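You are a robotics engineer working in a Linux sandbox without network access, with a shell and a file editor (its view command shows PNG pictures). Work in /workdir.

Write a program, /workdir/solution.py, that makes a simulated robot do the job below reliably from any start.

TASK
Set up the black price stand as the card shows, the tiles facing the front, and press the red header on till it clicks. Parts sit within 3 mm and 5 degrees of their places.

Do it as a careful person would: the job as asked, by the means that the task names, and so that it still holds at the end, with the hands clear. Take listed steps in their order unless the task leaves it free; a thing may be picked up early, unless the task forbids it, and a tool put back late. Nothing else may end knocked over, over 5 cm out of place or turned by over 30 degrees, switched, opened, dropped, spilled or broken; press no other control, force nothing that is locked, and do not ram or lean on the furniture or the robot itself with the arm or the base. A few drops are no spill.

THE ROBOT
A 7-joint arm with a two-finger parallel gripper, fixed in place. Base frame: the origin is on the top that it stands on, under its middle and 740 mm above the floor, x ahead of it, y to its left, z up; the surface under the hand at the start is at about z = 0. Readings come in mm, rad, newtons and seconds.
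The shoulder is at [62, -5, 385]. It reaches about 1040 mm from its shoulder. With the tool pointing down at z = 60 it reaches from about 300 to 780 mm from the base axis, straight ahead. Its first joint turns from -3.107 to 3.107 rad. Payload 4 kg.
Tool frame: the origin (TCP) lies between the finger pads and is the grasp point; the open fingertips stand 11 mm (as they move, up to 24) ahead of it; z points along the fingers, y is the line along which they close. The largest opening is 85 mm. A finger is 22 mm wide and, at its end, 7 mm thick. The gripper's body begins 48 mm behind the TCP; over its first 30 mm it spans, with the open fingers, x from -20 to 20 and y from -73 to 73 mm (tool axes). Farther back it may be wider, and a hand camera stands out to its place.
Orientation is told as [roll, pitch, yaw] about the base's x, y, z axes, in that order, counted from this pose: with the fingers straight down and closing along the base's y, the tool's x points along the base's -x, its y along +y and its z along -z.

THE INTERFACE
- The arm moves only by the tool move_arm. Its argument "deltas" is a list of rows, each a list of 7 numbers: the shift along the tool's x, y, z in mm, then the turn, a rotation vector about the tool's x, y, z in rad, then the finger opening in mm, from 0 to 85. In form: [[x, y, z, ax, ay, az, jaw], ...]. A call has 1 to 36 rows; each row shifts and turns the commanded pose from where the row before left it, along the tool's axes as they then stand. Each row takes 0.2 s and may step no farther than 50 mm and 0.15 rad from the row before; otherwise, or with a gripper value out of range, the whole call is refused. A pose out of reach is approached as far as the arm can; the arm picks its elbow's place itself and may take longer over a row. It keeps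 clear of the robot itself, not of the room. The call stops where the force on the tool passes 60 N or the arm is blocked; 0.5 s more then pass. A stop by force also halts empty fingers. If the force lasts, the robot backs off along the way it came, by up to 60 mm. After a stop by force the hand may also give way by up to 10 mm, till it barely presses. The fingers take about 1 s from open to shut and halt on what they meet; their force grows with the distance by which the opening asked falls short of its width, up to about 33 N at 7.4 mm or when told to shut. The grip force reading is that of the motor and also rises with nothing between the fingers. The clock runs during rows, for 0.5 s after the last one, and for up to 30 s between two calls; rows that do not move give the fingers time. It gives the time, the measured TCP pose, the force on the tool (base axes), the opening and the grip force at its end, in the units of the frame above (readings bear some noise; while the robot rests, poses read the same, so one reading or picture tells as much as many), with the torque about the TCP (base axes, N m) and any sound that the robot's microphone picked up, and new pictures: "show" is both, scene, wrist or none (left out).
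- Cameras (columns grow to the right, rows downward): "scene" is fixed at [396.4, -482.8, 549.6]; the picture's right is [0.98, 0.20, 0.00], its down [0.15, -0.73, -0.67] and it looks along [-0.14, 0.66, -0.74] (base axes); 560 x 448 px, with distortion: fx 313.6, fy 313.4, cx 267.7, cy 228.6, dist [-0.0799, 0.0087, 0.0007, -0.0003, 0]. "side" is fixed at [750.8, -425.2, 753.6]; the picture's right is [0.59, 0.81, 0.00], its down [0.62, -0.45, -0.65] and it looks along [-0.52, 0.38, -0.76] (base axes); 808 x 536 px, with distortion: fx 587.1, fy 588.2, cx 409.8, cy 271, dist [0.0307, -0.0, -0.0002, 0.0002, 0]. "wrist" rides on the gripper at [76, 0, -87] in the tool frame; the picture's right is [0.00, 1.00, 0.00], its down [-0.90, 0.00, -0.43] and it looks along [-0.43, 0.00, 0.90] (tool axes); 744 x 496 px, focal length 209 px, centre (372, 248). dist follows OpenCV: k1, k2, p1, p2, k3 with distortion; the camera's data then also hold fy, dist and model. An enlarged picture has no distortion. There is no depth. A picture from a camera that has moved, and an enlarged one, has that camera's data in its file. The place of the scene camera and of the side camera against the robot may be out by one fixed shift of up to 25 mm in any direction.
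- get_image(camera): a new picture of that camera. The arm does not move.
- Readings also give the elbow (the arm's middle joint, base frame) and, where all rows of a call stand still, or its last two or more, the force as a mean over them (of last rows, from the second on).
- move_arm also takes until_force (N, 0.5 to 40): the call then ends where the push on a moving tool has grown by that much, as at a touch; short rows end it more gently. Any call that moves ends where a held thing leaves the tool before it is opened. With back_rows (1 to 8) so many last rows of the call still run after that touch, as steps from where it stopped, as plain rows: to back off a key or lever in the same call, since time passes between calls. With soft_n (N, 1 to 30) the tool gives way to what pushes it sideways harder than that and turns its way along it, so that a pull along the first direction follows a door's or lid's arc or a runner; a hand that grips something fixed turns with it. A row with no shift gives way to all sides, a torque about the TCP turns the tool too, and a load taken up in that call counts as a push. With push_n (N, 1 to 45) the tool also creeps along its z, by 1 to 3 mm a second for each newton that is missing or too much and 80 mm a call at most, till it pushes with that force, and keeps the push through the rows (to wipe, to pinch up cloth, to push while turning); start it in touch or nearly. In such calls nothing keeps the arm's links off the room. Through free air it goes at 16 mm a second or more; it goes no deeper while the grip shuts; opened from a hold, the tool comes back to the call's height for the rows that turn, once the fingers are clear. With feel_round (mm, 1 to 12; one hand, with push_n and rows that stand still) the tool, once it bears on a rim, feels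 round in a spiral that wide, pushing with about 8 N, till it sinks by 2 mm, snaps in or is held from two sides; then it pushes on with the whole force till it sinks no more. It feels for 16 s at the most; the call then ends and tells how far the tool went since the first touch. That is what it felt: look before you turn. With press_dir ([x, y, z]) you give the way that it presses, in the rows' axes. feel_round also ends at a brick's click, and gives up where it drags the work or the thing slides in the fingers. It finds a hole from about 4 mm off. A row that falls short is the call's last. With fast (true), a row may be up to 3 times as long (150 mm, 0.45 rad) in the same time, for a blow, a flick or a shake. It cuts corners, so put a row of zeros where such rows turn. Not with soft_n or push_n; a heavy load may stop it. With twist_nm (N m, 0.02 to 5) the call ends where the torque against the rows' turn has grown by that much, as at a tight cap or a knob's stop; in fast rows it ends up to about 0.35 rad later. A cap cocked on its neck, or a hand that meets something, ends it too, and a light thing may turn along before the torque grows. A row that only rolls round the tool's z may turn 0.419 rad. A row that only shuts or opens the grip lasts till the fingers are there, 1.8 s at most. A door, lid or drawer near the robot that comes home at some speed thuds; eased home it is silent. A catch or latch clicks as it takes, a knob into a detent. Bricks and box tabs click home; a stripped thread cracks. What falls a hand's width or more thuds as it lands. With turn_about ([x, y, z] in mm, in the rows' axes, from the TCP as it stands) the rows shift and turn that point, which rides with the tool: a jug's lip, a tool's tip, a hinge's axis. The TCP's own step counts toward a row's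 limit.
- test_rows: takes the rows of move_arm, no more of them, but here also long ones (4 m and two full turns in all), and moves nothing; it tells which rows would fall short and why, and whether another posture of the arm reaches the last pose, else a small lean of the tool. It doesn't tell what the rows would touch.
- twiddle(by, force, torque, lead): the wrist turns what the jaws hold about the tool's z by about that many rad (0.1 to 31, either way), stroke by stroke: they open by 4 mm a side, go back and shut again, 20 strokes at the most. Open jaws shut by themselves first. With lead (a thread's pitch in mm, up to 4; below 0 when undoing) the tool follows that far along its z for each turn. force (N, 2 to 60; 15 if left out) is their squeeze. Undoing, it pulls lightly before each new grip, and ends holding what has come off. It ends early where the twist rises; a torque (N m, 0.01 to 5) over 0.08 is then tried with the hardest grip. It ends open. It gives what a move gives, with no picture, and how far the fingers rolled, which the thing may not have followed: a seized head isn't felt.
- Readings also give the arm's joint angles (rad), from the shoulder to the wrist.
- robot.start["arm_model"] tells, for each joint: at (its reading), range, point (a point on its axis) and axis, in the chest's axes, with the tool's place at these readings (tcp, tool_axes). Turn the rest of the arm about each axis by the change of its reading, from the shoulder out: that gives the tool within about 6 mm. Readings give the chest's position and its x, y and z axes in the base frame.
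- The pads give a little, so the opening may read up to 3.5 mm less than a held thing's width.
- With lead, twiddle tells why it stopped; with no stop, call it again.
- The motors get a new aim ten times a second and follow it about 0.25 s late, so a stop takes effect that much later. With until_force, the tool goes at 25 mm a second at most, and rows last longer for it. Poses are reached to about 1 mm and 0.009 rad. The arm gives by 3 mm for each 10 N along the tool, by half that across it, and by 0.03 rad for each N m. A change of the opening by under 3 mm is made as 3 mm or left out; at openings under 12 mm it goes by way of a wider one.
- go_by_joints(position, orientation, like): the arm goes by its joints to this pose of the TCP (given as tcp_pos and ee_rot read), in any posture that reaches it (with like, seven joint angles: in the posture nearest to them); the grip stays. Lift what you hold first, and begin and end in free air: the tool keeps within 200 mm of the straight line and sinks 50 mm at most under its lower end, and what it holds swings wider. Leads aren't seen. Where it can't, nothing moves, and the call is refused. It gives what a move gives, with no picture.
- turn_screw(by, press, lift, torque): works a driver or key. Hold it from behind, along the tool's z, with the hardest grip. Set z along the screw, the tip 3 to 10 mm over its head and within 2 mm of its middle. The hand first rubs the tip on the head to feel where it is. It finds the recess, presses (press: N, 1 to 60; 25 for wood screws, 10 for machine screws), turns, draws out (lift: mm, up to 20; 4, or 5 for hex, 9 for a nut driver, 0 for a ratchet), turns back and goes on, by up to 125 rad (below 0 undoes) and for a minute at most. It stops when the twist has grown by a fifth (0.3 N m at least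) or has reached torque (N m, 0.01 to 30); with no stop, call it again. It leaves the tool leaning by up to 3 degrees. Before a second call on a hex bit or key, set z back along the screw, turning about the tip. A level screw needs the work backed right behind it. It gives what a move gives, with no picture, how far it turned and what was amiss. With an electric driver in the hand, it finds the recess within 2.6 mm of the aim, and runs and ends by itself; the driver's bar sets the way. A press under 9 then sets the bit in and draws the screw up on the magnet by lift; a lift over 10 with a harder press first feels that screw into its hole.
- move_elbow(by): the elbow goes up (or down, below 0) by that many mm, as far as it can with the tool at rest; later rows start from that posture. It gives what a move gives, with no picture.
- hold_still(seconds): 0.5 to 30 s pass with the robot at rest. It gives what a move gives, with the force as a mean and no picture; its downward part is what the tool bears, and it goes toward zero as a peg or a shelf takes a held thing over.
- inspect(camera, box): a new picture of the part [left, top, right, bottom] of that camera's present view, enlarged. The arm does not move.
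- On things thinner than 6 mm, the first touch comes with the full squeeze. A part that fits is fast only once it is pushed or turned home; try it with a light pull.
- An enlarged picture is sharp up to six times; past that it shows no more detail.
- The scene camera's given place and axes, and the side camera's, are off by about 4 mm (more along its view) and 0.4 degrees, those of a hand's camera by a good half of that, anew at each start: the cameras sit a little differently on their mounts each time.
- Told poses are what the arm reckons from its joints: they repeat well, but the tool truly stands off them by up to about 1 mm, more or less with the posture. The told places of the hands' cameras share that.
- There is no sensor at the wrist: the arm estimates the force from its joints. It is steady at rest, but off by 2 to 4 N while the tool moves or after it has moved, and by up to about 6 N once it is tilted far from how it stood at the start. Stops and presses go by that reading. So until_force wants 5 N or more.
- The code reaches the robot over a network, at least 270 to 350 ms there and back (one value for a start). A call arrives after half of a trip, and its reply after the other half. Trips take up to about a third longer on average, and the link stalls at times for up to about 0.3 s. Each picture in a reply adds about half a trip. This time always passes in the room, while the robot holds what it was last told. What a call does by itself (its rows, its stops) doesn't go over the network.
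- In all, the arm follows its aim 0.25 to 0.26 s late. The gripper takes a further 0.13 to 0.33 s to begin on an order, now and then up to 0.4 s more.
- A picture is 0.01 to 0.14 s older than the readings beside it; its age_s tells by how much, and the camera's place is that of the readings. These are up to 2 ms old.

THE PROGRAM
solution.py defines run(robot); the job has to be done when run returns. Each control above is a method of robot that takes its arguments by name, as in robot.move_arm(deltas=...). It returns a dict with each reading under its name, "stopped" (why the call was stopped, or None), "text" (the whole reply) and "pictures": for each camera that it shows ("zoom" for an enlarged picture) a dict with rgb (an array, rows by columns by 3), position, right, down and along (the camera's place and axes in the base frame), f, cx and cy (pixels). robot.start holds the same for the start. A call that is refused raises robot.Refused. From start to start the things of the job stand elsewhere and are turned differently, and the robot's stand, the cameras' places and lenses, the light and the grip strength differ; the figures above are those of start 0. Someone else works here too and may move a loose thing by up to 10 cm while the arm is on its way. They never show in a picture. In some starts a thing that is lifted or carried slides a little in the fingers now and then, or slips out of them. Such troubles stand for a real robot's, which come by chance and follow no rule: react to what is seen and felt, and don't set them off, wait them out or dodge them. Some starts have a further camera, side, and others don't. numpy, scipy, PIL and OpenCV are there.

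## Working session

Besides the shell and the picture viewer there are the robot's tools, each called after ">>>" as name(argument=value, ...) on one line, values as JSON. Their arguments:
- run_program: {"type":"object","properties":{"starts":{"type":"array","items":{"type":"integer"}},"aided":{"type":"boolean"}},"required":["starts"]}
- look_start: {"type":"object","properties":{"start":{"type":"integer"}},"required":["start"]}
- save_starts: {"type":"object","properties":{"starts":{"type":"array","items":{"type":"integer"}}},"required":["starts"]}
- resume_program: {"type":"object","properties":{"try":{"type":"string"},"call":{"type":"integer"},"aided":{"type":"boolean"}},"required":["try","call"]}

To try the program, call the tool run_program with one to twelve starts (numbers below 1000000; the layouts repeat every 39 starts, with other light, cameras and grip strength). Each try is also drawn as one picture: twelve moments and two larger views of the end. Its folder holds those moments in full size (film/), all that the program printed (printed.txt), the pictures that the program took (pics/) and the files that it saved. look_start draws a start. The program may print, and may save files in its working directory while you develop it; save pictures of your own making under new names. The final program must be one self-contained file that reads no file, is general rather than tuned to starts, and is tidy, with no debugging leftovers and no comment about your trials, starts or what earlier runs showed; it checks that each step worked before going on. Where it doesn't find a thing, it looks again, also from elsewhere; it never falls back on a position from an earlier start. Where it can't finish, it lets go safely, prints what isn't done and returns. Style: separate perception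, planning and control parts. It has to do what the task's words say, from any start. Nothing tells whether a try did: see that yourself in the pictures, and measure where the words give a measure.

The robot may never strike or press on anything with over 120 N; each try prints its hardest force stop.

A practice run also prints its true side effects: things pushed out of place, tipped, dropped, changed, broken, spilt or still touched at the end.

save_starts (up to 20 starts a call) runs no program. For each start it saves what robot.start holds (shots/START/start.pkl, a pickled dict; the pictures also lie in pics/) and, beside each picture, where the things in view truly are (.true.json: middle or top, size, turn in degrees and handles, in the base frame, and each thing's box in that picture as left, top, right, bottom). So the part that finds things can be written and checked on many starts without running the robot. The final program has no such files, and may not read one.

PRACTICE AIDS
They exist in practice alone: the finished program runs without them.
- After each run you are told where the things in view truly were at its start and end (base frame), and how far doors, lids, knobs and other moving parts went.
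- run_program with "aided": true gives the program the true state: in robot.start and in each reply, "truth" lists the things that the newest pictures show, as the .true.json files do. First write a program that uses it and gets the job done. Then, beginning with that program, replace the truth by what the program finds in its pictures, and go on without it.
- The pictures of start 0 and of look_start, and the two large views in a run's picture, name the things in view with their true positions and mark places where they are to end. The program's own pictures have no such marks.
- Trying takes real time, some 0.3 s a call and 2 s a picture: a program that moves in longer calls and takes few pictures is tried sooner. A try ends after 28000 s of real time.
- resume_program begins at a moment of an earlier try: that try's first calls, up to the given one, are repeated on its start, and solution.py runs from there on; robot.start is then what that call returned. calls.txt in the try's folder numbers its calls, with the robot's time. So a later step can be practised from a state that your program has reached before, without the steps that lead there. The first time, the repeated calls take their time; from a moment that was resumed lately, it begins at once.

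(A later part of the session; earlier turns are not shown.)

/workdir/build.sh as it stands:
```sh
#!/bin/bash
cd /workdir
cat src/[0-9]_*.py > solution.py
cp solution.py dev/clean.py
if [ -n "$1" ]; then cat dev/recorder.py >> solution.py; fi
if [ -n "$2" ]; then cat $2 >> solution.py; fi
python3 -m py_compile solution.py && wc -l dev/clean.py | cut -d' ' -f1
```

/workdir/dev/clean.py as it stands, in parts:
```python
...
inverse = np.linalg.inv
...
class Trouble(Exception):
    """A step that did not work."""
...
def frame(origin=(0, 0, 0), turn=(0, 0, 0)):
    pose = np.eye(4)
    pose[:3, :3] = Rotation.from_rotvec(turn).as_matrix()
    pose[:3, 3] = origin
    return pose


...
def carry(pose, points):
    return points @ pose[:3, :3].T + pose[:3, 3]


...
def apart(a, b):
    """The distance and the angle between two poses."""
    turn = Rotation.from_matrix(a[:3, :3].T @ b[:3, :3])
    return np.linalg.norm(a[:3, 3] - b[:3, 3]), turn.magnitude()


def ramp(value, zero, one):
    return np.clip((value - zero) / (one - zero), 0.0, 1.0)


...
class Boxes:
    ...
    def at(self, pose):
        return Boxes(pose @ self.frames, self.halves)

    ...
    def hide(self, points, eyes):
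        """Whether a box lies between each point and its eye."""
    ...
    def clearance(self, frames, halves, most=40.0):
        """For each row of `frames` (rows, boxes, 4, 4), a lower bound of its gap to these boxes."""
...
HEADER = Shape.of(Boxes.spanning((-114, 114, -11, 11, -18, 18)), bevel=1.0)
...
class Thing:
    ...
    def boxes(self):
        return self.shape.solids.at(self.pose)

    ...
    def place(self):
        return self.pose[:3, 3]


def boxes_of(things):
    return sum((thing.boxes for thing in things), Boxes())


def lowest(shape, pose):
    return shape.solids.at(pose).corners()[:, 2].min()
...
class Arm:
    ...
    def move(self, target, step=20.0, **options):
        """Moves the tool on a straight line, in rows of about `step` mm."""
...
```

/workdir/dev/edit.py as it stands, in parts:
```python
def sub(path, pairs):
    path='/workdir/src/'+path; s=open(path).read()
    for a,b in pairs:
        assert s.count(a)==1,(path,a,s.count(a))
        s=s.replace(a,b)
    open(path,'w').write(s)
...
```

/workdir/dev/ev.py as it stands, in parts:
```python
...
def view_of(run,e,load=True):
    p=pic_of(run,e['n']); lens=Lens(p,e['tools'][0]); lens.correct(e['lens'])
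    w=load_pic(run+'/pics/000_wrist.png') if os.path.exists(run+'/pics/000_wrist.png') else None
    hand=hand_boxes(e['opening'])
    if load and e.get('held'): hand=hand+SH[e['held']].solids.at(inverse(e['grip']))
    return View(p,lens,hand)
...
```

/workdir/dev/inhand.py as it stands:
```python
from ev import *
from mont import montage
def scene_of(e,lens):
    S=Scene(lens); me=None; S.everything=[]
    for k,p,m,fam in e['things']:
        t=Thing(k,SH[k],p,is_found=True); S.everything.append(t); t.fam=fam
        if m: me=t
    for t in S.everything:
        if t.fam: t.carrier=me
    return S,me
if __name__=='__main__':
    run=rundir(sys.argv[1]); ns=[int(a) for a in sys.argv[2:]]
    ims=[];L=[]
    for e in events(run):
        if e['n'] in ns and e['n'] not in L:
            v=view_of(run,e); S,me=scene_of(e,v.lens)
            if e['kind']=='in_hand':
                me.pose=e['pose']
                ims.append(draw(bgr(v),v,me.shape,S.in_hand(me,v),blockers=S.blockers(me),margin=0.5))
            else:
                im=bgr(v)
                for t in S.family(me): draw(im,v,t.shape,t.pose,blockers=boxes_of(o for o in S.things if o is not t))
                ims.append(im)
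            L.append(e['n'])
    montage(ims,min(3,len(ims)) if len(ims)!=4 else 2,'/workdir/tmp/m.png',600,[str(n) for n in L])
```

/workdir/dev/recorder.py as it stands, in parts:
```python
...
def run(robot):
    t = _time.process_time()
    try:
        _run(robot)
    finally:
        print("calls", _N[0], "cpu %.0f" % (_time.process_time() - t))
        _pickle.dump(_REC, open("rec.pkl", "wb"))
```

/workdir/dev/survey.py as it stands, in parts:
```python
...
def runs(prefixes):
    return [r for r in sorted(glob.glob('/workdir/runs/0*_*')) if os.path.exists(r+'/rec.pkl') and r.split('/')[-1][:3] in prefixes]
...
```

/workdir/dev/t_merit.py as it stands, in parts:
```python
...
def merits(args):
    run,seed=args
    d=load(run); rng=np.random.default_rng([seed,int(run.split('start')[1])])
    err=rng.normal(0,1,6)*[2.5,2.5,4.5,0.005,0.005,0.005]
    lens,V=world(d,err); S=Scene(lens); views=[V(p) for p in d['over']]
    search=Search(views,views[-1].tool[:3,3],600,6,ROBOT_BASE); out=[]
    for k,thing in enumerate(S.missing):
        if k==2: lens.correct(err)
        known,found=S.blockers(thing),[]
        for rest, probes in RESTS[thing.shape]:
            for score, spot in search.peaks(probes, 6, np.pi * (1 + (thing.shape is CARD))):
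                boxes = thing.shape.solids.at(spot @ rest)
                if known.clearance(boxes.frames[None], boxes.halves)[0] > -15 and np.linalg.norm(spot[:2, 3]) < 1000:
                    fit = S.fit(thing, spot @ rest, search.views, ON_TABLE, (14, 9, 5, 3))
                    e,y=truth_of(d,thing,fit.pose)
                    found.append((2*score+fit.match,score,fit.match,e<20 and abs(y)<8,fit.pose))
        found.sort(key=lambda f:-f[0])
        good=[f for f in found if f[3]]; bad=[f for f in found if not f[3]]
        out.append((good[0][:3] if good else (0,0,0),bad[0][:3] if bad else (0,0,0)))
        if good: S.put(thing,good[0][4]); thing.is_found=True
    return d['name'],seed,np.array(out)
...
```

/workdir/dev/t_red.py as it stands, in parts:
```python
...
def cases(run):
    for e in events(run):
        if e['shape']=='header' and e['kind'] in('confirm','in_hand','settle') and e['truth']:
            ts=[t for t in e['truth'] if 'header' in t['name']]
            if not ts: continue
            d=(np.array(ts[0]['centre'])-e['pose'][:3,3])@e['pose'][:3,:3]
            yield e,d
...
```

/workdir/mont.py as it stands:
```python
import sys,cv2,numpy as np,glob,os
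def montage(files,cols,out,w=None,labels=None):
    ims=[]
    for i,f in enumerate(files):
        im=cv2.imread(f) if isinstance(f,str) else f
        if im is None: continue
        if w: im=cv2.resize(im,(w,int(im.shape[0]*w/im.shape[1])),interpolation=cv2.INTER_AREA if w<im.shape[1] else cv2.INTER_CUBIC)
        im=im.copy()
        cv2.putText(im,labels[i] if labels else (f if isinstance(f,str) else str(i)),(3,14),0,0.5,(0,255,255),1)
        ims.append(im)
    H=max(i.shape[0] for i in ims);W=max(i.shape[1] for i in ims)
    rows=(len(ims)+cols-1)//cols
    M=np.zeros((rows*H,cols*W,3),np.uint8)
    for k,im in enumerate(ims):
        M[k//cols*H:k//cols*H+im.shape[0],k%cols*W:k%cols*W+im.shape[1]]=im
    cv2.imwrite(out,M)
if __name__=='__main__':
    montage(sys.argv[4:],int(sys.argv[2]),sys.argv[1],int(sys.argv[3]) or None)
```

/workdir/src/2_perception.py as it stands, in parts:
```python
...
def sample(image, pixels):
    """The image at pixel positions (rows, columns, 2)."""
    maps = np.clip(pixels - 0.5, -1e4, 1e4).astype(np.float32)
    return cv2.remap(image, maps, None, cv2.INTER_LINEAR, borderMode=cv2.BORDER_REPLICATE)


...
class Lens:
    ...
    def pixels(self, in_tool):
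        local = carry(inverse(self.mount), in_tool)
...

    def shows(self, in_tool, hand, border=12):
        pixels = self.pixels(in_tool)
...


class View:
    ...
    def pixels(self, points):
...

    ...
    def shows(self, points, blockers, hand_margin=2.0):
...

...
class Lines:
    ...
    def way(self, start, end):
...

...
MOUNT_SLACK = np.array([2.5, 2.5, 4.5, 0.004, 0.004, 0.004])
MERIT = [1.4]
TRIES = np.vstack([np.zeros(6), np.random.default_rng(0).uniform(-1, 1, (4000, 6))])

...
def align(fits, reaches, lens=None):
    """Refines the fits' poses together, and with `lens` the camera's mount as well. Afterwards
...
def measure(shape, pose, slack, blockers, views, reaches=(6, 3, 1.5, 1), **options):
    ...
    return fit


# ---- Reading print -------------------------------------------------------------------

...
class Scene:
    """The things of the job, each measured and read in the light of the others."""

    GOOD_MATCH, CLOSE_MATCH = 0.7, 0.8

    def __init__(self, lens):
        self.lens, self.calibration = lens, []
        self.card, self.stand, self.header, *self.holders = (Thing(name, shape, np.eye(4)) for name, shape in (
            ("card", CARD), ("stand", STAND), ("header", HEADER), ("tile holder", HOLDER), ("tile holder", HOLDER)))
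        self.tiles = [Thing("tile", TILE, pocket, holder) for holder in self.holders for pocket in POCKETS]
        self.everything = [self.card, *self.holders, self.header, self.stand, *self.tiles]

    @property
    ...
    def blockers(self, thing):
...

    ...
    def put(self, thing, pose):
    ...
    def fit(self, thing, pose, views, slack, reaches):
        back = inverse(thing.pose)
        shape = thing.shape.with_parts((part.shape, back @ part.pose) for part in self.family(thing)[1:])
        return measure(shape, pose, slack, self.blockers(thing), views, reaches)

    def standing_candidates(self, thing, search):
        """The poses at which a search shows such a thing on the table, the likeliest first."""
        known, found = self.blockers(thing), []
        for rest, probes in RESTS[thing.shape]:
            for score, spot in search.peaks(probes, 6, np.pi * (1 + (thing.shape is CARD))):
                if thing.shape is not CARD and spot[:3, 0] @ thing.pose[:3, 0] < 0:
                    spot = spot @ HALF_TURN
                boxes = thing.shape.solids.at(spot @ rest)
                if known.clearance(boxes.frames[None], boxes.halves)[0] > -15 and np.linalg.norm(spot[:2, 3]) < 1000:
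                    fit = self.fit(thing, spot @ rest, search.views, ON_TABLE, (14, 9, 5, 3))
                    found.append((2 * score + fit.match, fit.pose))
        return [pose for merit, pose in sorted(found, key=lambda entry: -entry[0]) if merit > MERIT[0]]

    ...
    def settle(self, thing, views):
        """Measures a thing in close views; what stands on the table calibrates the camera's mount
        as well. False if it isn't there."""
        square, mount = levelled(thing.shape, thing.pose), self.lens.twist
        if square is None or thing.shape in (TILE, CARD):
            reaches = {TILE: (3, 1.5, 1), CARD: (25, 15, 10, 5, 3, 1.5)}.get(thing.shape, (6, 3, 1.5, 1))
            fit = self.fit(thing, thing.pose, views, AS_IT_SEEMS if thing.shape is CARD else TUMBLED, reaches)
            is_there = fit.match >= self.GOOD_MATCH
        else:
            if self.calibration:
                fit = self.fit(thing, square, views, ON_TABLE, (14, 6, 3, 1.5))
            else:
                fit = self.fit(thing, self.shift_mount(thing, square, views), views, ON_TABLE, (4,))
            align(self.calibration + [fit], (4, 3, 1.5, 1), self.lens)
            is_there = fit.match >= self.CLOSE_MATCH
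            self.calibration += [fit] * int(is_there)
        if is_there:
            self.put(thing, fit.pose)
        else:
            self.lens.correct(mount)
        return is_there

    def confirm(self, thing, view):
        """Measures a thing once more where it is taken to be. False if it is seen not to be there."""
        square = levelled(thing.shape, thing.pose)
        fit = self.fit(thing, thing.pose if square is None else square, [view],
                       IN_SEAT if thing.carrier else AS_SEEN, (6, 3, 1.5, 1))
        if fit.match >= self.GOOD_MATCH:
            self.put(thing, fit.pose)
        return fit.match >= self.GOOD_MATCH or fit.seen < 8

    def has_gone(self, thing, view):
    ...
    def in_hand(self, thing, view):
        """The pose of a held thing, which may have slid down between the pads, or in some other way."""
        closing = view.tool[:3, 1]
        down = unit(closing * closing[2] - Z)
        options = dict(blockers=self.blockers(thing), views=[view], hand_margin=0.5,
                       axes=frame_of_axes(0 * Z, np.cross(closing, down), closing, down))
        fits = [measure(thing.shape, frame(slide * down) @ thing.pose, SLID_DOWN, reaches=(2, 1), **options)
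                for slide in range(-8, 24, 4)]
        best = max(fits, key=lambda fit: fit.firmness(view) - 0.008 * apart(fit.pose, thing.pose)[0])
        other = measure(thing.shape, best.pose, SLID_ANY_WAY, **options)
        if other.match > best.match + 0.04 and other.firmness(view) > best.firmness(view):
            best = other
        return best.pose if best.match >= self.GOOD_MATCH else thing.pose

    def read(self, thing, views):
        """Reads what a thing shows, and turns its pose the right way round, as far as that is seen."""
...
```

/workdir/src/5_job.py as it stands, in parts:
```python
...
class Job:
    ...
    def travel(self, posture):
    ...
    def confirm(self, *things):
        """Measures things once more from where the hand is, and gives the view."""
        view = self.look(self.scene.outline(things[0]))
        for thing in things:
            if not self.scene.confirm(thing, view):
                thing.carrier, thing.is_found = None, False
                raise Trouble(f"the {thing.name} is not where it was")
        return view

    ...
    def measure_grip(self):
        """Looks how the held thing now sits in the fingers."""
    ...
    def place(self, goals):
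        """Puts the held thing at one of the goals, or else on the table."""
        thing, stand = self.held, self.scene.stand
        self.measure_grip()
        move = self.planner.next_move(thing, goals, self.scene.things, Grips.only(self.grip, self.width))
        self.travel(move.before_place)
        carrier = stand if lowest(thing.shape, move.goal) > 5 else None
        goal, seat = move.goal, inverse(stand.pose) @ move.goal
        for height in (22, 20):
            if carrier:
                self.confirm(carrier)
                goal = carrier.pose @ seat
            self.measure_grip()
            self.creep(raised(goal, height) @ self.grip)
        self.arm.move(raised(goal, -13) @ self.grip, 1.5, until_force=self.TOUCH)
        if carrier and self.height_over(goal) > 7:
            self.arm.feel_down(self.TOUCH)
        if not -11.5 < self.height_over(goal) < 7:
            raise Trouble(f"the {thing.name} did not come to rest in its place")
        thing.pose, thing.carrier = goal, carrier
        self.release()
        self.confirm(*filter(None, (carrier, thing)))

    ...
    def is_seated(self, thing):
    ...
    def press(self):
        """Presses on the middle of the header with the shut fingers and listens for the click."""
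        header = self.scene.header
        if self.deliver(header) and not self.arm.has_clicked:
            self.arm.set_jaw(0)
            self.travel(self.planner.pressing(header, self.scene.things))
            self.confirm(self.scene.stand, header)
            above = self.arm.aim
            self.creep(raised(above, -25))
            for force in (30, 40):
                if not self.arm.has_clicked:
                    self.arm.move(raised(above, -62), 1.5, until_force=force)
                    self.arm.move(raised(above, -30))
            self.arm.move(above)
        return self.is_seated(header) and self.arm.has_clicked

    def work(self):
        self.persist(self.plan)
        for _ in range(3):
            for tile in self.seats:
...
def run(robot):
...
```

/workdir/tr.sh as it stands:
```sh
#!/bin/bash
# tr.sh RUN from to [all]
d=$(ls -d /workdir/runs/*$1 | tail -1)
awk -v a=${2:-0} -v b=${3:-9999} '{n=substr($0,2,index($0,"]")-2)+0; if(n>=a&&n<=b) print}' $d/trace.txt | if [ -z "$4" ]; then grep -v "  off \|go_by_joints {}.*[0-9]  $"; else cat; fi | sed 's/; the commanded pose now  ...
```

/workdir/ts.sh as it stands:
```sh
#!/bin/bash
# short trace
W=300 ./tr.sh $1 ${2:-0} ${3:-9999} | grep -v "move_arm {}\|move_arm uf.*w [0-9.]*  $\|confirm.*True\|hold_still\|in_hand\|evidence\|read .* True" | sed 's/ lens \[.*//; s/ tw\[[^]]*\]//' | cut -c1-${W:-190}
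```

```bash
cd /workdir/dev && cp -r ../src ../old/src_v3 && cat edit.py && python3 - <<'E'
from edit import *
sub(P,[
('''MERIT = [1.4]
''',''),
('''    GOOD_MATCH, CLOSE_MATCH = 0.7, 0.8
''','''    GOOD_MATCH, CLOSE_MATCH, LEAST_MERIT = 0.7, 0.8, 1.4
'''),
('if merit > MERIT[0]]','if merit > self.LEAST_MERIT]'),
('''                boxes = thing.shape.solids.at(spot @ rest)
                if known.clearance(boxes.frames[None], boxes.halves)[0] > -15 and np.linalg.norm(spot[:2, 3]) < 1000:
''','''                body = thing.shape.solids.at(spot @ rest)
                is_free = known.clearance(body.frames[None, :1], body.halves[:1])[0] > -20
                if is_free and np.linalg.norm(spot[:2, 3]) < 1000:
'''),
('''# ---- Reading print ---''','''def header_slide(pose, views, blockers):
    """How far along its length the header lies from `pose`. Its long edges can't tell that, so its
    outline is slid to where it covers the red best."""
    probes = np.array(list(itertools.product(np.arange(-240, 240, 2), (-7, 7), (-14, 14))))
    slides = np.arange(-120, 121, 2)
    shifts, votes = slides[:, None, None] * X, -0.1 * np.abs(slides)
    for view in views:
        points, eye = carry(pose, probes), carry(inverse(pose), view.eye)
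        r, g, b = sample(view.rgb, view.pixels(points)[None])[0].T
        red = ramp((r - 2 * g + b) / (r + 40), 0.08, 0.2) - 0.5
        covered = HEADER.solids.hide(2 * probes - eye - shifts, eye - shifts)
        votes += covered @ (red * view.shows(points, blockers)) / 2
    return slides[votes.argmax()]


# ---- Reading print ---'''),
])
E
cd .. && ./build.sh && cd dev && cat > t_red2.py <<'E'
from t_red import *
def one(run):
    out=[]
    for e,d in cases(run):
        if np.abs(d[1:]).max()>3: continue
        v=view_of(run,e); S,me=scene_of(e,v.lens)
        if e['kind']=='in_hand': v=view_of(run,e,False)
        pose=e['pose']@frame(d*X)
        out.append((run[-11:],e['n'],e['kind'],[int(header_slide(pose@frame(-o*X),[v],S.blockers(me))-o) for o in (0,8,-8,16,-16,40,-40,80,-80)]))
    return out
if __name__=='__main__':
    with Pool(2) as p: O=sum(p.map(one,runs(sys.argv[1].split(','))),[])
    for k in('settle','confirm','in_hand'):
        A=np.array([o[3] for o in O if o[2]==k]); print(k,len(A),(np.abs(A)<=4).mean(0), np.abs(A[:,0]).max())
    for o in O:
        if abs(o[3][0])>2: print(o)
E
OMP_NUM_THREADS=1 python3 t_red2.py 020,022,023
```

```text
def sub(path, pairs):
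    path='/workdir/src/'+path; s=open(path).read()
    for a,b in pairs:
        assert s.count(a)==1,(path,a,s.count(a))
        s=s.replace(a,b)
    open(path,'w').write(s)
def between(path,a,b,new):
    path='/workdir/src/'+path; s=open(path).read(); i=s.index(a); j=s.index(b,i) if b else len(s)
    open(path,'w').write(s[:i]+new+s[j:])
G,P,L,C,J='1_geometry.py','2_perception.py','3_planning.py','4_control.py','5_job.py'
1788
settle 40 [1. 1. 1. 1. 1. 1. 1. 1. 1.] 2
confirm 185 [0.99 0.97 0.96 0.96 0.95 0.93 0.93 0.86 0.87] 28
in_hand 116 [1.   0.79 0.74 0.79 0.73 0.77 0.65 0.77 0.64] 4
('020_start13', 335, 'in_hand', [-4, -4, -4, -4, -4, -4, -4, -4, -4])
('022_start19', 198, 'confirm', [-4, -4, -4, -4, -4, -4, -4, -4, -4])
('022_start23', 162, 'confirm', [-28, -28, -28, -28, -28, -36, -28, -36, 80])
('023_start26', 131, 'confirm', [-4, -4, -4, -4, -4, -4, -4, -4, -2])
```

```bash
cd /workdir/dev && OMP_NUM_THREADS=1 python3 inhand.py 022_start23 162 && cp ../tmp/m.png ../tmp/a.png && OMP_NUM_THREADS=1 python3 inhand.py 023_start26 131 && cp ../tmp/m.png ../tmp/b.png && OMP_NUM_THREADS=1 python3 inhand.py 022_start19 198 && python3 -c "
import cv2,numpy as np
cv2.imwrite('../tmp/m.png',np.hstack([cv2.imread('../tmp/%s.png'%n) for n in 'abm']))"
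```

```text
(no output)
```

View /workdir/tmp/m.png

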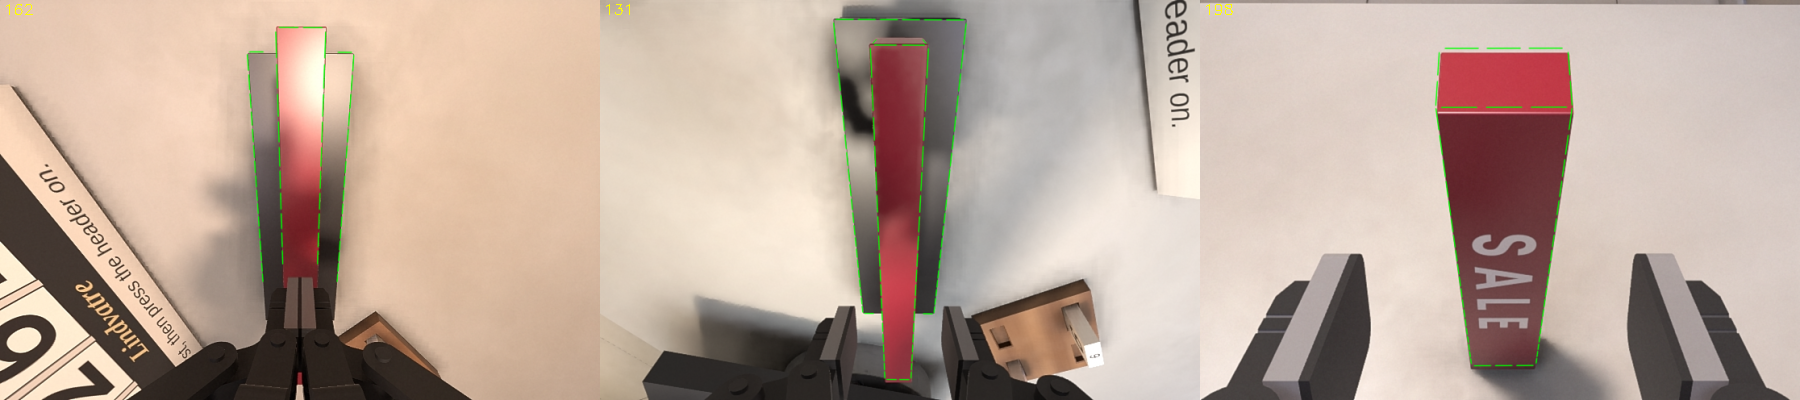

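```bash
cd /workdir/dev && python3 - <<'E'
from edit import *
sub(P,[
('''        red = ramp((r - 2 * g + b) / (r + 40), 0.08, 0.2) - 0.5
''','''        red = ramp((r - 2 * g + b) / (r + 40), 0.08, 0.2) - 0.5 * ramp(r, 250, 232)
'''),
('''outline is slid to where it covers the red best."""''','''outline is slid to where it covers the red best. Glare counts neither way."""'''),
])
E
cd .. && ./build.sh && cd dev && OMP_NUM_THREADS=1 python3 t_red2.py 020,022,023
```

```text
1788
settle 40 [1. 1. 1. 1. 1. 1. 1. 1. 1.] 2
confirm 185 [1.   0.97 0.96 0.96 0.95 0.92 0.92 0.86 0.87] 4
in_hand 116 [1.   0.79 0.74 0.79 0.73 0.77 0.65 0.77 0.64] 4
('020_start13', 335, 'in_hand', [-4, -4, -4, -4, -4, -4, -4, -4, -4])
('022_start19', 198, 'confirm', [-4, -4, -4, -4, -4, -4, -4, -4, -4])
('023_start26', 131, 'confirm', [-4, -4, -4, -4, -4, -4, -4, -4, -2])
```

```bash
cd /workdir/dev && python3 - <<'E'
from edit import *
sub(P,[
('''        return measure(shape, pose, slack, self.blockers(thing), views, reaches)
''','''        return self.lengthwise(thing, measure(shape, pose, slack, self.blockers(thing), views, reaches))

    @staticmethod
    def lengthwise(thing, fit):
        """The fit, made anew if it is of the header and that lies well off it along its length."""
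        slide = header_slide(fit.pose, fit.views, fit.blockers) if thing.shape is HEADER else 0
        if abs(slide) > 5:
            fit.guess, fit.twist = fit.pose @ frame(slide * X), np.zeros(6)
            align([fit], (4, 2, 1))
        return fit
'''),
('''        if fit.match >= self.GOOD_MATCH:
            self.put(thing, fit.pose)
        return fit.match >= self.GOOD_MATCH or fit.seen < 8
''','''        is_there = fit.match >= self.GOOD_MATCH and apart(fit.pose, thing.pose)[0] < 6
        if is_there:
            self.put(thing, fit.pose)
        return is_there or fit.seen < 8
'''),
('''        return best.pose if best.match >= self.GOOD_MATCH else thing.pose
''','''        best = self.lengthwise(thing, best)
        return best.pose if best.match >= self.GOOD_MATCH else thing.pose
'''),
])
sub(J,[
('''                thing.carrier, thing.is_found = None, False
                raise Trouble(f"the {thing.name} is not where it was")
''','''                thing.lose()
                raise Trouble(f"the {thing.name} is not where it was")
'''),
('''        thing.carrier, thing.is_found = None, False
        if abs(''','''        thing.lose()
        if abs('''),
('''        self.travel(move.before_place)
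''','''        self.travel(move.before_place)
        self.measure_grip()
'''),
('''                goal = carrier.pose @ seat
            self.measure_grip()
''','''                goal = carrier.pose @ seat
'''),
('''            self.arm.move(above)
        return self.is_seated(header) and self.arm.has_clicked
''','''            self.arm.move(above)
            if not self.arm.has_clicked:
                header.lose()
                raise Trouble("the header did not click")
        return self.is_seated(header)
'''),
])
sub(G,[('''        return self.pose[:3, 3]


def boxes_of''','''        return self.pose[:3, 3]

    def lose(self):
        """Its place no longer counts as known."""
        self.carrier, self.is_found = None, False


def boxes_of''')])
E
cd .. && ./build.sh && grep -h "confirm.*True" runs/02[0-3]*/trace.txt | python3 -c "
import sys,re,numpy as np
v=[]
for l in sys.stdin:
    m=re.search(r'confirm (.*) True.*tw\[(.*?)\]',l); t=np.array(m.group(2).split(),float); v.append((np.linalg.norm(t[:3]),l[:170].strip()))
v.sort(); print(len(v),np.percentile([a for a,b in v],[50,90,99]))
for a,b in v[-12:]: print(round(a,1),b)
"; cat dev/t_conf.py | head -30
```

```text
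1806
1521 [0.44631827 0.96803926 2.2290912 ]
2.5 [347] confirm tile True (425.9 -257.9 43.1 y-2.1 t0.0) m1.00/12 tw[-0.49 -2.5  -0.   -0.   -0.   -0.32] err[0.0 -2.9 0.1 y-0.1 tilt0]
2.7 [170] confirm header True (398.7 -282.4 114.2 y163.6 t90.1) m1.00/38 tw[-1.25 -2.44  0.16 -0.02 -0.05 -0.2 ] err[0.8 2.3 0.2 y-29.4 tilt90]
3.0 [130] confirm stand True (424.1 -189.5 -0.6 y-164.0 t0.0) m0.96/54 tw[-2.86 -0.81 -0.59  0.   -0.04 -0.02] err[-0.2 -0.4 -0.6 y0.0 tilt0]
3.1 [471] confirm stand True (420.7 -190.0 -0.2 y-164.1 t0.0) m0.92/53 tw[-2.86 -1.25 -0.23  0.01  0.02 -0.02] err[3.4 0.1 -0.2 y-0.1 tilt0]
3.3 [230] confirm header True (366.1 -320.9 18.2 y0.2 t0.0) m1.00/42 tw[ 3.25  0.04  0.2  -0.    0.01  2.08] err[-0.1 0.9 0.2 y0.2 tilt0]
3.4 [478] confirm stand True (423.9 -189.1 0.8 y-164.0 t0.1) m0.97/198 tw[ 3.19  0.93  0.75 -0.07  0.01  0.11] err[0.1 0.1 0.8 y0.0 tilt0]
3.8 [319] confirm header True (340.6 -67.6 114.2 y10.7 t90.0) m1.00/60 tw[ 0.76  3.7   0.24  0.03 -0.1  -7.86] err[-3.1 -1.4 0.2 y-61.3 tilt90]
4.1 [403] confirm header True (500.9 55.8 33.3 y-90.0 t8.4) m1.00/32 tw[ 0.09  4.08 -0.12 -0.01  0.   -0.03] err[3.8 1.1 0.3 y0.0 tilt9]
4.5 [380] confirm header True (493.2 48.6 33.5 y90.1 t69.4) m0.81/31 tw[ 1.49 -4.22 -0.41  0.01 -0.01 -0.11] err[-1.4 -0.2 -0.5 y0.1 tilt9]
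4.5 [159] confirm tile True (403.0 196.6 30.3 y-134.1 t0.0) m1.00/35 tw[ 2.98 -3.37  0.29 -0.05  0.01  0.89] err[-0.4 -1.9 0.3 y0.9 tilt0]
4.6 [382] confirm header True (493.0 44.0 33.3 y90.0 t69.4) m0.85/27 tw[-0.14 -4.6  -0.29  0.    0.   -0.07] err[-6.0 -0.0 -0.7 y0.0 tilt9]
5.1 [321] confirm header True (336.2 -70.2 114.3 y16.4 t90.0) m0.71/48 tw[-4.41 -2.61  0.27  0.02 -0.1  15.07] err[0.7 -4.8 0.3 y-55.6 tilt90]
from inhand import *
from multiprocessing import Pool
NOENDS=Shape.of(STAND_BODY + STAND_PEGS, box_edges(STAND_BODY) + [edge for slot in SLOTS for edge in drawn_edges(frame((slot[0, 3], 0, STAND_TOP)), -21.8, 21.8, -8.8, 8.8)[1::2]])
TIGHT=np.array([0.7,0.7,0.5,0.002,0.002,0.01])
def one(run):
    out=[]; first=None
    for e in events(run):
        if e['shape']!='stand' or not e.get('truth'): continue
        if e['kind']!='confirm' or 'things' not in e: continue
        if first is None: first=e['pose']
        t=[t for t in e['truth'] if 'stand' in t['name']]
        if not t or np.linalg.norm(np.array(t[0]['centre'][:2])-first[:2,3])>3: continue
        v=view_of(run,e); S,me=scene_of(e,v.lens)
        S.put(me,first); row=[]
        for shape,slack,reaches in ((STAND,AS_SEEN,(6,3,1.5,1)),(NOENDS,AS_SEEN,(6,3,1.5,1)),(STAND,TIGHT,(1.5,1)),(NOENDS,TIGHT,(2,1.5,1)),(STAND,TIGHT,(4,1.5,1))):
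            me.shape=shape
            f=S.fit(me,levelled(STAND,first),[v],slack,reaches)
            row.append([*((f.pose[:3,3]-t[0]['centre'])@first[:3,:2]),f.match,f.seen,*((f.pose-first)[:3,3]@first[:3,:2])])
        out.append((run[-11:],e['n'],np.array(row)))
    return out
if __name__=='__main__':
    cv2.setNumThreads(1)
    runs=[r for r in sorted(glob.glob('/workdir/runs/0[12][04567]_*')) if os.path.exists(r+'/rec.pkl') and r.split('/')[-1][:3] in('014','016','017','020')]
    with Pool(2) as p: data=sum(p.map(one,runs),[])
    A=np.array([d[2] for d in data]); print(A.shape)
    for k in range(A.shape[1]):
        print(k,'x',np.percentile(np.abs(A[:,k,4]),[50,90,97,100]),'y',np.percentile(np.abs(A[:,k,5]),[50,90,97,100]),'ex',np.percentile(np.abs(A[:,k,0]),[50,90,97,100]),'m',np.percentile(A[:,k,2],[0,3,10,50]))
    for n,k,r in data:
        if np.abs(r[:,4]).max()>1.6: print(n,k,r[:,4],r[:,2])
```

```bash
cd /workdir && ./build.sh dev
```

```text
1806
```

>>> run_program(starts=[33,38,0,1,2,3,4,5,6,7,8,9], aided=true)

```text
start 33: the simulator could not run this start; take another

start 38: the program ran to its end; ended at 1374 s after 369 calls; force stops 0; side effects: none; picture: runs/024_start38/film.png
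truly, at the start (base frame, mm): price stand middle [514.0, 100.0, 42.0], turned 46.0 degrees; currency tile middle [330.0, -29.0, 39.0], turned 41.0 degrees; number two tile middle [329.0, -137.0, 39.0], turned 41.0 degrees; number six tile middle [666.0, 256.0, 39.0], turned 15.0 degrees; number two tile middle [715.0, 352.0, 39.0], turned 15.0 degrees; sale header middle [447.0, 188.0, 18.0], turned 42.0 degrees; number nine tile middle [383.0, -89.0, 39.0], turned 41.0 degrees; number three tile middle [276.0, -77.0, 39.0], turned 41.0 degrees; tile holder middle [329.0, -83.0, 9.0], turned 41.0 degrees
truly, at the end (base frame, mm): price stand middle [514.0, 100.0, 42.0], turned 46.0 degrees; currency tile middle [466.0, 51.0, 43.0], turned 46.0 degrees; number two tile middle [562.0, 150.0, 43.0], turned 46.0 degrees; number six tile middle [530.0, 116.0, 43.0], turned 46.0 degrees; number two tile middle [499.0, 84.0, 43.0], turned 46.0 degrees; sale header middle [514.0, 100.0, 92.0], turned -134.0 degrees; number nine tile middle [383.0, -89.0, 39.0], turned 41.0 degrees; number four tile middle [735.0, 274.0, 39.0], turned 15.0 degrees; tile holder middle [329.0, -83.0, 9.0], turned 41.0 degrees; number nine tile middle [645.0, 333.0, 39.0], turned 15.0 degrees; tile holder middle [690.0, 304.0, 9.0], turned 15.0 degrees; number three tile middle [276.0, -77.0, 39.0], turned 41.0 degrees; price change card middle [270.0, 238.0, 133.0], turned 51.0 degrees
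Trying again, as not every sign of the card was found on a tile.
Trying again, as not every sign of the card was found on a tile.
Trying again, as not every sign of the card was found on a tile.
Trying again, as the card was not found.
Trying again, as not every sign of the card was found on a tile.
Trying again, as not every sign of the card was found on a tile.
Trying again, as not every sign of the card was found on a tile.
Trying again, as not every sign of the card was found on a tile.
Trying again, as the card was not found.
Trying again, as not every sign of the card was found on a tile.
Trying again, as not every sign of the card was found on a tile.
Trying again, as the tile slipped out of the fingers.
The price stand is set up as the card shows, and the header has clicked on.
calls 368 cpu 268

start 0: the program ran to its end; ended at 771 s after 192 calls; force stops 0; side effects: none; picture: runs/024_start0/film.png
truly, at the start (base frame, mm): price stand middle [275.0, -142.0, 42.0], turned -163.0 degrees; currency tile middle [516.0, -305.0, 39.0], turned -164.0 degrees; number two tile middle [563.0, -209.0, 39.0], turned -164.0 degrees; number six tile middle [33.0, -176.0, 39.0], turned -158.0 degrees; number two tile middle [-4.0, -277.0, 39.0], turned -158.0 degrees; sale header middle [257.0, -313.0, 18.0], turned -178.0 degrees; number nine tile middle [494.0, -228.0, 39.0], turned -164.0 degrees; number three tile middle [585.0, -286.0, 39.0], turned -164.0 degrees; tile holder middle [539.0, -257.0, 9.0], turned -164.0 degrees
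truly, at the end (base frame, mm): price stand middle [275.0, -142.0, 42.0], turned -163.0 degrees; currency tile middle [516.0, -305.0, 39.0], turned -164.0 degrees; number two tile middle [563.0, -209.0, 39.0], turned -164.0 degrees; number six tile middle [33.0, -176.0, 39.0], turned -158.0 degrees; number two tile middle [-4.0, -277.0, 39.0], turned -158.0 degrees; sale header middle [257.0, -313.0, 18.0], turned -178.0 degrees
Trying again, as not every sign of the card was found on a tile.
Trying again, as the card was not found.
Trying again, as not every sign of the card was found on a tile.
Trying again, as the card was not found.
Trying again, as not every sign of the card was found on a tile.
Trying again, as not every sign of the card was found on a tile.
Trying again, as the card was not found.
Trying again, as not every sign of the card was found on a tile.
Trying again, as the card was not found.
Trying again, as not every sign of the card was found on a tile.
Trying again, as not every sign of the card was found on a tile.
Trying again, as the card was not found.
Stopped, as the card was not found: 4 of the tiles still to be set, the header not pressed on.
calls 192 cpu 216

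start 1: the simulator could not run this start; take another

start 2: the program ran to its end; ended at 934 s after 188 calls; force stops 0; side effects: none; picture: runs/024_start2/film.png
truly, at the start (base frame, mm): price stand middle [425.0, -189.0, 42.0], turned -164.0 degrees; currency tile middle [616.0, -197.0, 39.0], turned 152.0 degrees; number two tile middle [717.0, -160.0, 39.0], turned 152.0 degrees; number six tile middle [194.0, -203.0, 39.0], turned 169.0 degrees; number two tile middle [108.0, -268.0, 39.0], turned 169.0 degrees; sale header middle [415.0, -329.0, 11.0], turned 166.0 degrees; number nine tile middle [653.0, -126.0, 39.0], turned 152.0 degrees
truly, at the end (base frame, mm): price stand middle [425.0, -189.0, 42.0], turned -164.0 degrees; currency tile middle [616.0, -197.0, 39.0], turned 152.0 degrees; number two tile middle [717.0, -160.0, 39.0], turned 152.0 degrees; number six tile middle [194.0, -203.0, 39.0], turned 169.0 degrees; number two tile middle [108.0, -268.0, 39.0], turned 169.0 degrees; sale header middle [415.0, -329.0, 11.0], turned 166.0 degrees
Trying again, as not every sign of the card was found on a tile.
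Trying again, as the card was not found.
Trying again, as not every sign of the card was found on a tile.
Trying again, as the card was not found.
Trying again, as not every sign of the card was found on a tile.
Trying again, as not every sign of the card was found on a tile.
Trying again, as the card was not found.
Trying again, as not every sign of the card was found on a tile.
Trying again, as the card was not found.
Trying again, as not every sign of the card was found on a tile.
Trying again, as not every sign of the card was found on a tile.
Trying again, as the card was not found.
Stopped, as the card was not found: 4 of the tiles still to be set, the header not pressed on.
calls 188 cpu 187

start 3: the simulator could not run this start; take another

start 4: the simulator could not run this start; take another

start 5: the simulator could not run this start; take another

start 6: the program ran to its end; ended at 1113 s after 246 calls; force stops 0; side effects: none; picture: runs/024_start6/film.png
truly, at the start (base frame, mm): price stand middle [483.0, 124.0, 42.0], turned -118.0 degrees; currency tile middle [665.0, 323.0, 39.0], turned -135.0 degrees; number two tile middle [659.0, 431.0, 39.0], turned -135.0 degrees; number six tile middle [333.0, -45.0, 39.0], turned -152.0 degrees; number two tile middle [307.0, -149.0, 39.0], turned -152.0 degrees; sale header middle [569.0, 23.0, 18.0], turned -132.0 degrees; price change card middle [744.0, -6.0, 133.0], turned -136.0 degrees; number nine tile middle [370.0, -115.0, 39.0], turned -152.0 degrees; tile holder middle [320.0, -97.0, 9.0], turned -152.0 degrees; number four tile middle [269.0, -78.0, 39.0], turned -152.0 degrees
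truly, at the end (base frame, mm): price stand middle [483.0, 124.0, 42.0], turned -118.0 degrees; currency tile middle [665.0, 323.0, 39.0], turned -135.0 degrees; number two tile middle [659.0, 431.0, 39.0], turned -135.0 degrees; number six tile middle [333.0, -45.0, 39.0], turned -152.0 degrees; number two tile middle [307.0, -149.0, 39.0], turned -152.0 degrees; sale header middle [569.0, 23.0, 18.0], turned -132.0 degrees; number nine tile middle [608.0, 380.0, 39.0], turned -135.0 degrees; tile holder middle [662.0, 377.0, 9.0], turned -135.0 degrees; number three tile middle [716.0, 374.0, 39.0], turned -135.0 degrees
Trying again, as not every sign of the card was found on a tile.
Trying again, as not every sign of the card was found on a tile.
Trying again, as not every sign of the card was found on a tile.
Trying again, as not every sign of the card was found on a tile.
Trying again, as not every sign of the card was found on a tile.
Trying again, as not every sign of the card was found on a tile.
Trying again, as not every sign of the card was found on a tile.
Trying again, as not every sign of the card was found on a tile.
Trying again, as not every sign of the card was found on a tile.
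Trying again, as not every sign of the card was found on a tile.
Trying again, as not every sign of the card was found on a tile.
Trying again, as not every sign of the card was found on a tile.
Stopped, as not every sign of the card was found on a tile: 4 of the tiles still to be set, the header not pressed on.
calls 246 cpu 239

start 7: the simulator could not run this start; take another

start 8: the program ran to its end; ended at 896 s after 219 calls; force stops 0; side effects: none; picture: runs/024_start8/film.png
truly, at the start (base frame, mm): price stand middle [467.0, 319.0, 42.0], turned -139.0 degrees; currency tile middle [734.0, 151.0, 39.0], turned -172.0 degrees; number two tile middle [794.0, 241.0, 39.0], turned -172.0 degrees; number six tile middle [287.0, 360.0, 39.0], turned 177.0 degrees; number two tile middle [210.0, 284.0, 39.0], turned 177.0 degrees; sale header middle [401.0, 166.0, 18.0], turned -171.0 degrees; price change card middle [446.0, 13.0, 133.0], turned 178.0 degrees; number nine tile middle [282.0, 280.0, 39.0], turned 177.0 degrees; number nine tile middle [723.0, 231.0, 39.0], turned -172.0 degrees; number three tile middle [805.0, 162.0, 39.0], turned -172.0 degrees; tile holder middle [764.0, 196.0, 9.0], turned -172.0 degrees
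truly, at the end (base frame, mm): price stand middle [467.0, 319.0, 42.0], turned -139.0 degrees; currency tile middle [734.0, 151.0, 39.0], turned -172.0 degrees; number two tile middle [794.0, 241.0, 39.0], turned -172.0 degrees; number six tile middle [287.0, 360.0, 39.0], turned 177.0 degrees; number two tile middle [210.0, 284.0, 39.0], turned 177.0 degrees; sale header middle [401.0, 166.0, 18.0], turned -171.0 degrees; number nine tile middle [723.0, 231.0, 39.0], turned -172.0 degrees; tile holder middle [764.0, 196.0, 9.0], turned -172.0 degrees; number three tile middle [805.0, 162.0, 39.0], turned -172.0 degrees; price change card middle [446.0, 13.0, 133.0], turned 178.0 degrees; number nine tile middle [282.0, 280.0, 39.0], turned 177.0 degrees
Trying again, as not every sign of the card was found on a tile.
Trying again, as not every sign of the card was found on a tile.
Trying again, as not every sign of the card was found on a tile.
Trying again, as not every sign of the card was found on a tile.
Trying again, as the card was not found.
Trying again, as not every sign of the card was found on a tile.
Trying again, as not every sign of the card was found on a tile.
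Trying again, as not every sign of the card was found on a tile.
Trying again, as not every sign of the card was found on a tile.
Trying again, as the card was not found.
Trying again, as not every sign of the card was found on a tile.
Trying again, as not every sign of the card was found on a tile.
Stopped, as not every sign of the card was found on a tile: 4 of the tiles still to be set, the header not pressed on.
calls 219 cpu 226

start 9: the program ran to its end; ended at 1010 s after 202 calls; force stops 0; side effects: none; picture: runs/024_start9/film.png
truly, at the start (base frame, mm): price stand middle [543.0, -156.0, 42.0], turned 122.0 degrees; currency tile middle [692.0, -279.0, 39.0], turned 113.0 degrees; number two tile middle [794.0, -314.0, 39.0], turned 113.0 degrees; number six tile middle [448.0, 77.0, 39.0], turned 108.0 degrees; number two tile middle [349.0, 121.0, 39.0], turned 108.0 degrees; sale header middle [383.0, -146.0, 11.0], turned 137.0 degrees; number nine tile middle [372.0, 53.0, 39.0], turned 108.0 degrees; number four tile middle [425.0, 146.0, 39.0], turned 108.0 degrees; tile holder middle [398.0, 99.0, 9.0], turned 108.0 degrees; number nine tile middle [766.0, -248.0, 39.0], turned 113.0 degrees
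truly, at the end (base frame, mm): price stand middle [543.0, -156.0, 42.0], turned 122.0 degrees; currency tile middle [692.0, -279.0, 39.0], turned 113.0 degrees; number two tile middle [794.0, -314.0, 39.0], turned 113.0 degrees; number six tile middle [448.0, 77.0, 39.0], turned 108.0 degrees; number two tile middle [349.0, 121.0, 39.0], turned 108.0 degrees; sale header middle [383.0, -146.0, 11.0], turned 137.0 degrees; number nine tile middle [766.0, -248.0, 39.0], turned 113.0 degrees; number three tile middle [720.0, -345.0, 39.0], turned 113.0 degrees; tile holder middle [743.0, -296.0, 9.0], turned 113.0 degrees; price change card middle [395.0, -388.0, 133.0], turned 131.0 degrees
Trying again, as not every sign of the card was found on a tile.
Trying again, as not every sign of the card was found on a tile.
Trying again, as not every sign of the card was found on a tile.
Trying again, as the card was not found.
Trying again, as the card was not found.
Trying again, as not every sign of the card was found on a tile.
Trying again, as not every sign of the card was found on a tile.
Trying again, as not every sign of the card was found on a tile.
Trying again, as the card was not found.
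Trying again, as the card was not found.
Trying again, as not every sign of the card was found on a tile.
Trying again, as not every sign of the card was found on a tile.
Stopped, as not every sign of the card was found on a tile: 4 of the tiles still to be set, the header not pressed on.
calls 202 cpu 213
```

```bash
cd /workdir; ls runs | tail -12; ./ts.sh 024_start0 0 60 | head -40; diff old/src_v3/2_perception.py src/2_perception.py | head -80
```

```text
024_start0
024_start1
024_start2
024_start3
024_start33
024_start38
024_start4
024_start5
024_start6
024_start7
024_start8
024_start9
[  7] candidates card (296.3 -448.1 -0.1 y-180.0 t0.0) (242.6 -447.8 -0.0 y-180.0 t0.0) (350.9 -447.8 -0.0 y180.0 t0.0)
[  9] settle card True (297.6 -446.8 0.6 y180.0 t0.4) m0.89/122 err[2.4 -2.2 -132.4 y-0.0 tilt0]
[  9] candidates tile holder (538.9 -258.3 0.0 y15.9 t0.0) (10.3 -226.8 0.0 y21.9 t0.0) (533.3 -267.8 -0.0 y-74.5 t0.0) (45.9 -209.3 -0.0 y22.3 t0.0)
[ 13] settle tile holder True (539.1 -256.9 0.0 y15.7 t0.1) m1.00/369 err[-0.1 -0.0 0.0 y-0.3 tilt0]
[ 13] candidates tile holder (538.0 -258.2 -0.0 y16.0 t0.0) (12.8 -224.9 -0.0 y21.7 t0.0) (532.8 -267.7 -0.0 y-74.6 t0.0) (-11.0 -163.0 -0.0 y20.7 t0.0)
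[ 17] settle tile holder True (539.3 -257.2 -0.0 y15.7 t0.0) m1.00/203 err[-0.2 0.3 -0.0 y-0.3 tilt0]
[ 17] candidates header (256.3 -313.7 18.0 y1.4 t0.0) (255.8 -323.9 11.0 y-0.8 t90.0) (256.3 -313.7 18.0 y1.4 t0.0) (256.5 -313.7 18.0 y1.4 t0.0)
[ 21] settle header True (256.8 -313.2 18.0 y1.7 t0.0) m1.00/134 err[0.2 0.2 0.0 y-0.3 tilt0]
[ 21] candidates stand (274.2 -142.0 -0.0 y17.1 t0.0) (225.6 -156.9 -0.0 y17.1 t0.0) (-117.4 -596.6 -0.0 y-0.2 t0.0)
[ 25] settle stand True (274.8 -141.5 -0.0 y17.0 t0.0) m0.98/284 err[0.0 -0.5 -0.0 y-0.0 tilt0]
[ 25] likeness [[0.97, 0.97, -0.14], [1.0, 0.99, 0.49], [0.62, 0.62, 0.53], [0.99, 0.99, 0.49]]
[ 25] RECOVER not every sign of the card was found on a tile
[ 33] candidates card 
[ 33] RECOVER the card was not found
[ 41] candidates card (297.5 -446.8 0.0 y179.9 t0.0) (352.4 -446.9 0.0 y180.0 t0.0) (244.5 -446.8 0.0 y179.9 t0.0)
[ 43] settle card True (299.1 -444.9 -0.6 y179.9 t0.9) m0.84/130 err[0.9 -4.1 -133.6 y-0.1 tilt0]
[ 43] candidates tile holder (538.2 -257.2 -0.0 y15.8 t0.0) (12.4 -225.5 -0.0 y21.6 t0.0) (547.2 -262.3 -0.0 y105.7 t0.0) (27.9 -234.7 0.0 y21.6 t0.0)
[ 48] settle tile holder True (539.0 -257.1 0.0 y15.8 t0.0) m1.00/346 err[0.1 0.1 0.0 y-0.2 tilt0]
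[ 48] candidates tile holder (537.8 -256.8 -0.0 y15.8 t0.0) (12.5 -225.7 -0.0 y21.6 t0.0) (546.6 -262.3 -0.0 y105.9 t0.0) (21.8 -229.3 -0.0 y111.7 t0.0)
[ 52] settle tile holder True (539.3 -257.5 0.0 y15.8 t0.0) m1.00/190 err[-0.1 0.5 0.0 y-0.2 tilt0]
[ 52] likeness [[0.98, 0.98, -0.16], [0.99, 0.99, 0.49], [0.63, 0.63, 0.53], [0.99, 0.99, 0.49]]
[ 52] RECOVER not every sign of the card was found on a tile
309d308
< MERIT = [1.4]
428a428,442
> def header_slide(pose, views, blockers):
>     """How far along its length the header lies from `pose`. Its long edges can't tell that, so its
>     outline is slid to where it covers the red best. Glare counts neither way."""
>     probes = np.array(list(itertools.product(np.arange(-240, 240, 2), (-7, 7), (-14, 14))))
>     slides = np.arange(-120, 121, 2)
>     shifts, votes = slides[:, None, None] * X, -0.1 * np.abs(slides)
>     for view in views:
>         points, eye = carry(pose, probes), carry(inverse(pose), view.eye)
>         r, g, b = sample(view.rgb, view.pixels(points)[None])[0].T
>         red = ramp((r - 2 * g + b) / (r + 40), 0.08, 0.2) - 0.5 * ramp(r, 250, 232)
>         covered = HEADER.solids.hide(2 * probes - eye - shifts, eye - shifts)
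>         votes += covered @ (red * view.shows(points, blockers)) / 2
>     return slides[votes.argmax()]
> 
> 
518c532
<     GOOD_MATCH, CLOSE_MATCH = 0.7, 0.8
---
>     GOOD_MATCH, CLOSE_MATCH, LEAST_MERIT = 0.7, 0.8, 1.4
564c578,587
<         return measure(shape, pose, slack, self.blockers(thing), views, reaches)
---
>         return self.lengthwise(thing, measure(shape, pose, slack, self.blockers(thing), views, reaches))
> 
>     @staticmethod
>     def lengthwise(thing, fit):
>         """The fit, made anew if it is of the header and that lies well off it along its length."""
>         slide = header_slide(fit.pose, fit.views, fit.blockers) if thing.shape is HEADER else 0
>         if abs(slide) > 5:
>             fit.guess, fit.twist = fit.pose @ frame(slide * X), np.zeros(6)
>             align([fit], (4, 2, 1))
>         return fit
573,574c596,598
<                 boxes = thing.shape.solids.at(spot @ rest)
<                 if known.clearance(boxes.frames[None], boxes.halves)[0] > -15 and np.linalg.norm(spot[:2, 3]) < 1000:
---
>                 body = thing.shape.solids.at(spot @ rest)
>                 is_free = known.clearance(body.frames[None, :1], body.halves[:1])[0] > -20
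>                 if is_free and np.linalg.norm(spot[:2, 3]) < 1000:
577c601
<         return [pose for merit, pose in sorted(found, key=lambda entry: -entry[0]) if merit > MERIT[0]]
---
>         return [pose for merit, pose in sorted(found, key=lambda entry: -entry[0]) if merit > self.LEAST_MERIT]
628c652,653
<         if fit.match >= self.GOOD_MATCH:
---
>         is_there = fit.match >= self.GOOD_MATCH and apart(fit.pose, thing.pose)[0] < 6
>         if is_there:
630c655
<         return fit.match >= self.GOOD_MATCH or fit.seen < 8
---
>         return is_there or fit.seen < 8
647a673
>         best = self.lengthwise(thing, best)
```

```bash
cd /workdir && for s in 1 3 4 5 7 33; do echo $s $(ls runs/024_start$s | tr '\n' ' ') $(ls runs/024_start$s/pics 2>/dev/null| wc -l); tail -2 runs/024_start$s/printed.txt 2>/dev/null; done; df -h /workdir | tail -1; du -sh runs; free -g | head -2
cd dev && python3 - <<'E'
from edit import *
sub(P,[('body.halves[:1])[0] > -20','body.halves[:1])[0] > -15')])
E
cd .. && ./build.sh && cd dev && time OMP_NUM_THREADS=1 python3 survey.py 022,023 0
```

```text
1 pics printed.txt solution.py trace.txt 76
Trying again, as not every sign of the card was found on a tile.
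Trying again, as not every sign of the card was found on a tile.
3 pics printed.txt solution.py trace.txt 66
Trying again, as not every sign of the card was found on a tile.
Trying again, as not every sign of the card was found on a tile.
4 pics printed.txt solution.py trace.txt 116
Trying again, as not every sign of the card was found on a tile.
Trying again, as not every sign of the card was found on a tile.
5 pics printed.txt solution.py trace.txt 74
Trying again, as not every sign of the card was found on a tile.
Trying again, as not every sign of the card was found on a tile.
7 pics printed.txt solution.py trace.txt 136
Trying again, as not every sign of the card was found on a tile.
Trying again, as not every sign of the card was found on a tile.
33 pics printed.txt solution.py trace.txt 120
Trying again, as not every sign of the card was found on a tile.
Trying again, as not every sign of the card was found on a tile.
/dev/vda        252G  5.1G   77G   7% /
3.5G	runs
               total        used        free      shared  buff/cache   available
Mem:               3           0           3           0           0           3
1806
022_start22 0 [0. 0. 0.] ['ok', 'ok', 'ok', 'ok', 'nocand'] 0.98 [0.31 0.58 0.62]
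022_start23 0 [0. 0. 0.] ['ok', 'ok', 'ok', 'ok', 'nocand'] 0.97 [0.16 0.93 0.72]
023_start30 0 [0. 0. 0.] ['ok', 'ok', 'ok', 'ok', 'ok@1'] 0.97 [ 0. -0. -0.]
3 of 23 [[0.03 0.04 0.02]
 [0.15 0.49 0.07]]
real	1m25.019s
user	2m41.065s
sys	0m1.528s
```

```bash
cd /workdir/dev && python3 - <<'E'
from edit import *
sub(P,[('''            self.calibration += [fit] * int(is_there)
''','''            if is_there:
                self.calibration = self.calibration[-3:] + [fit]
''')])
s=open('recorder.py').read()
s=s.replace('''print("calls", _N[0], "cpu %.0f" % (_time.process_time() - t))''','''import resource; print("calls", _N[0], "cpu %.0f" % (_time.process_time() - t), "MB", resource.getrusage(0).ru_maxrss // 1024)''')
open('recorder.py','w').write(s)
E
cd .. && rm -rf runs/024_* runs/00* runs/01[0-3]_* && ./build.sh dev
```

```text
1807
```

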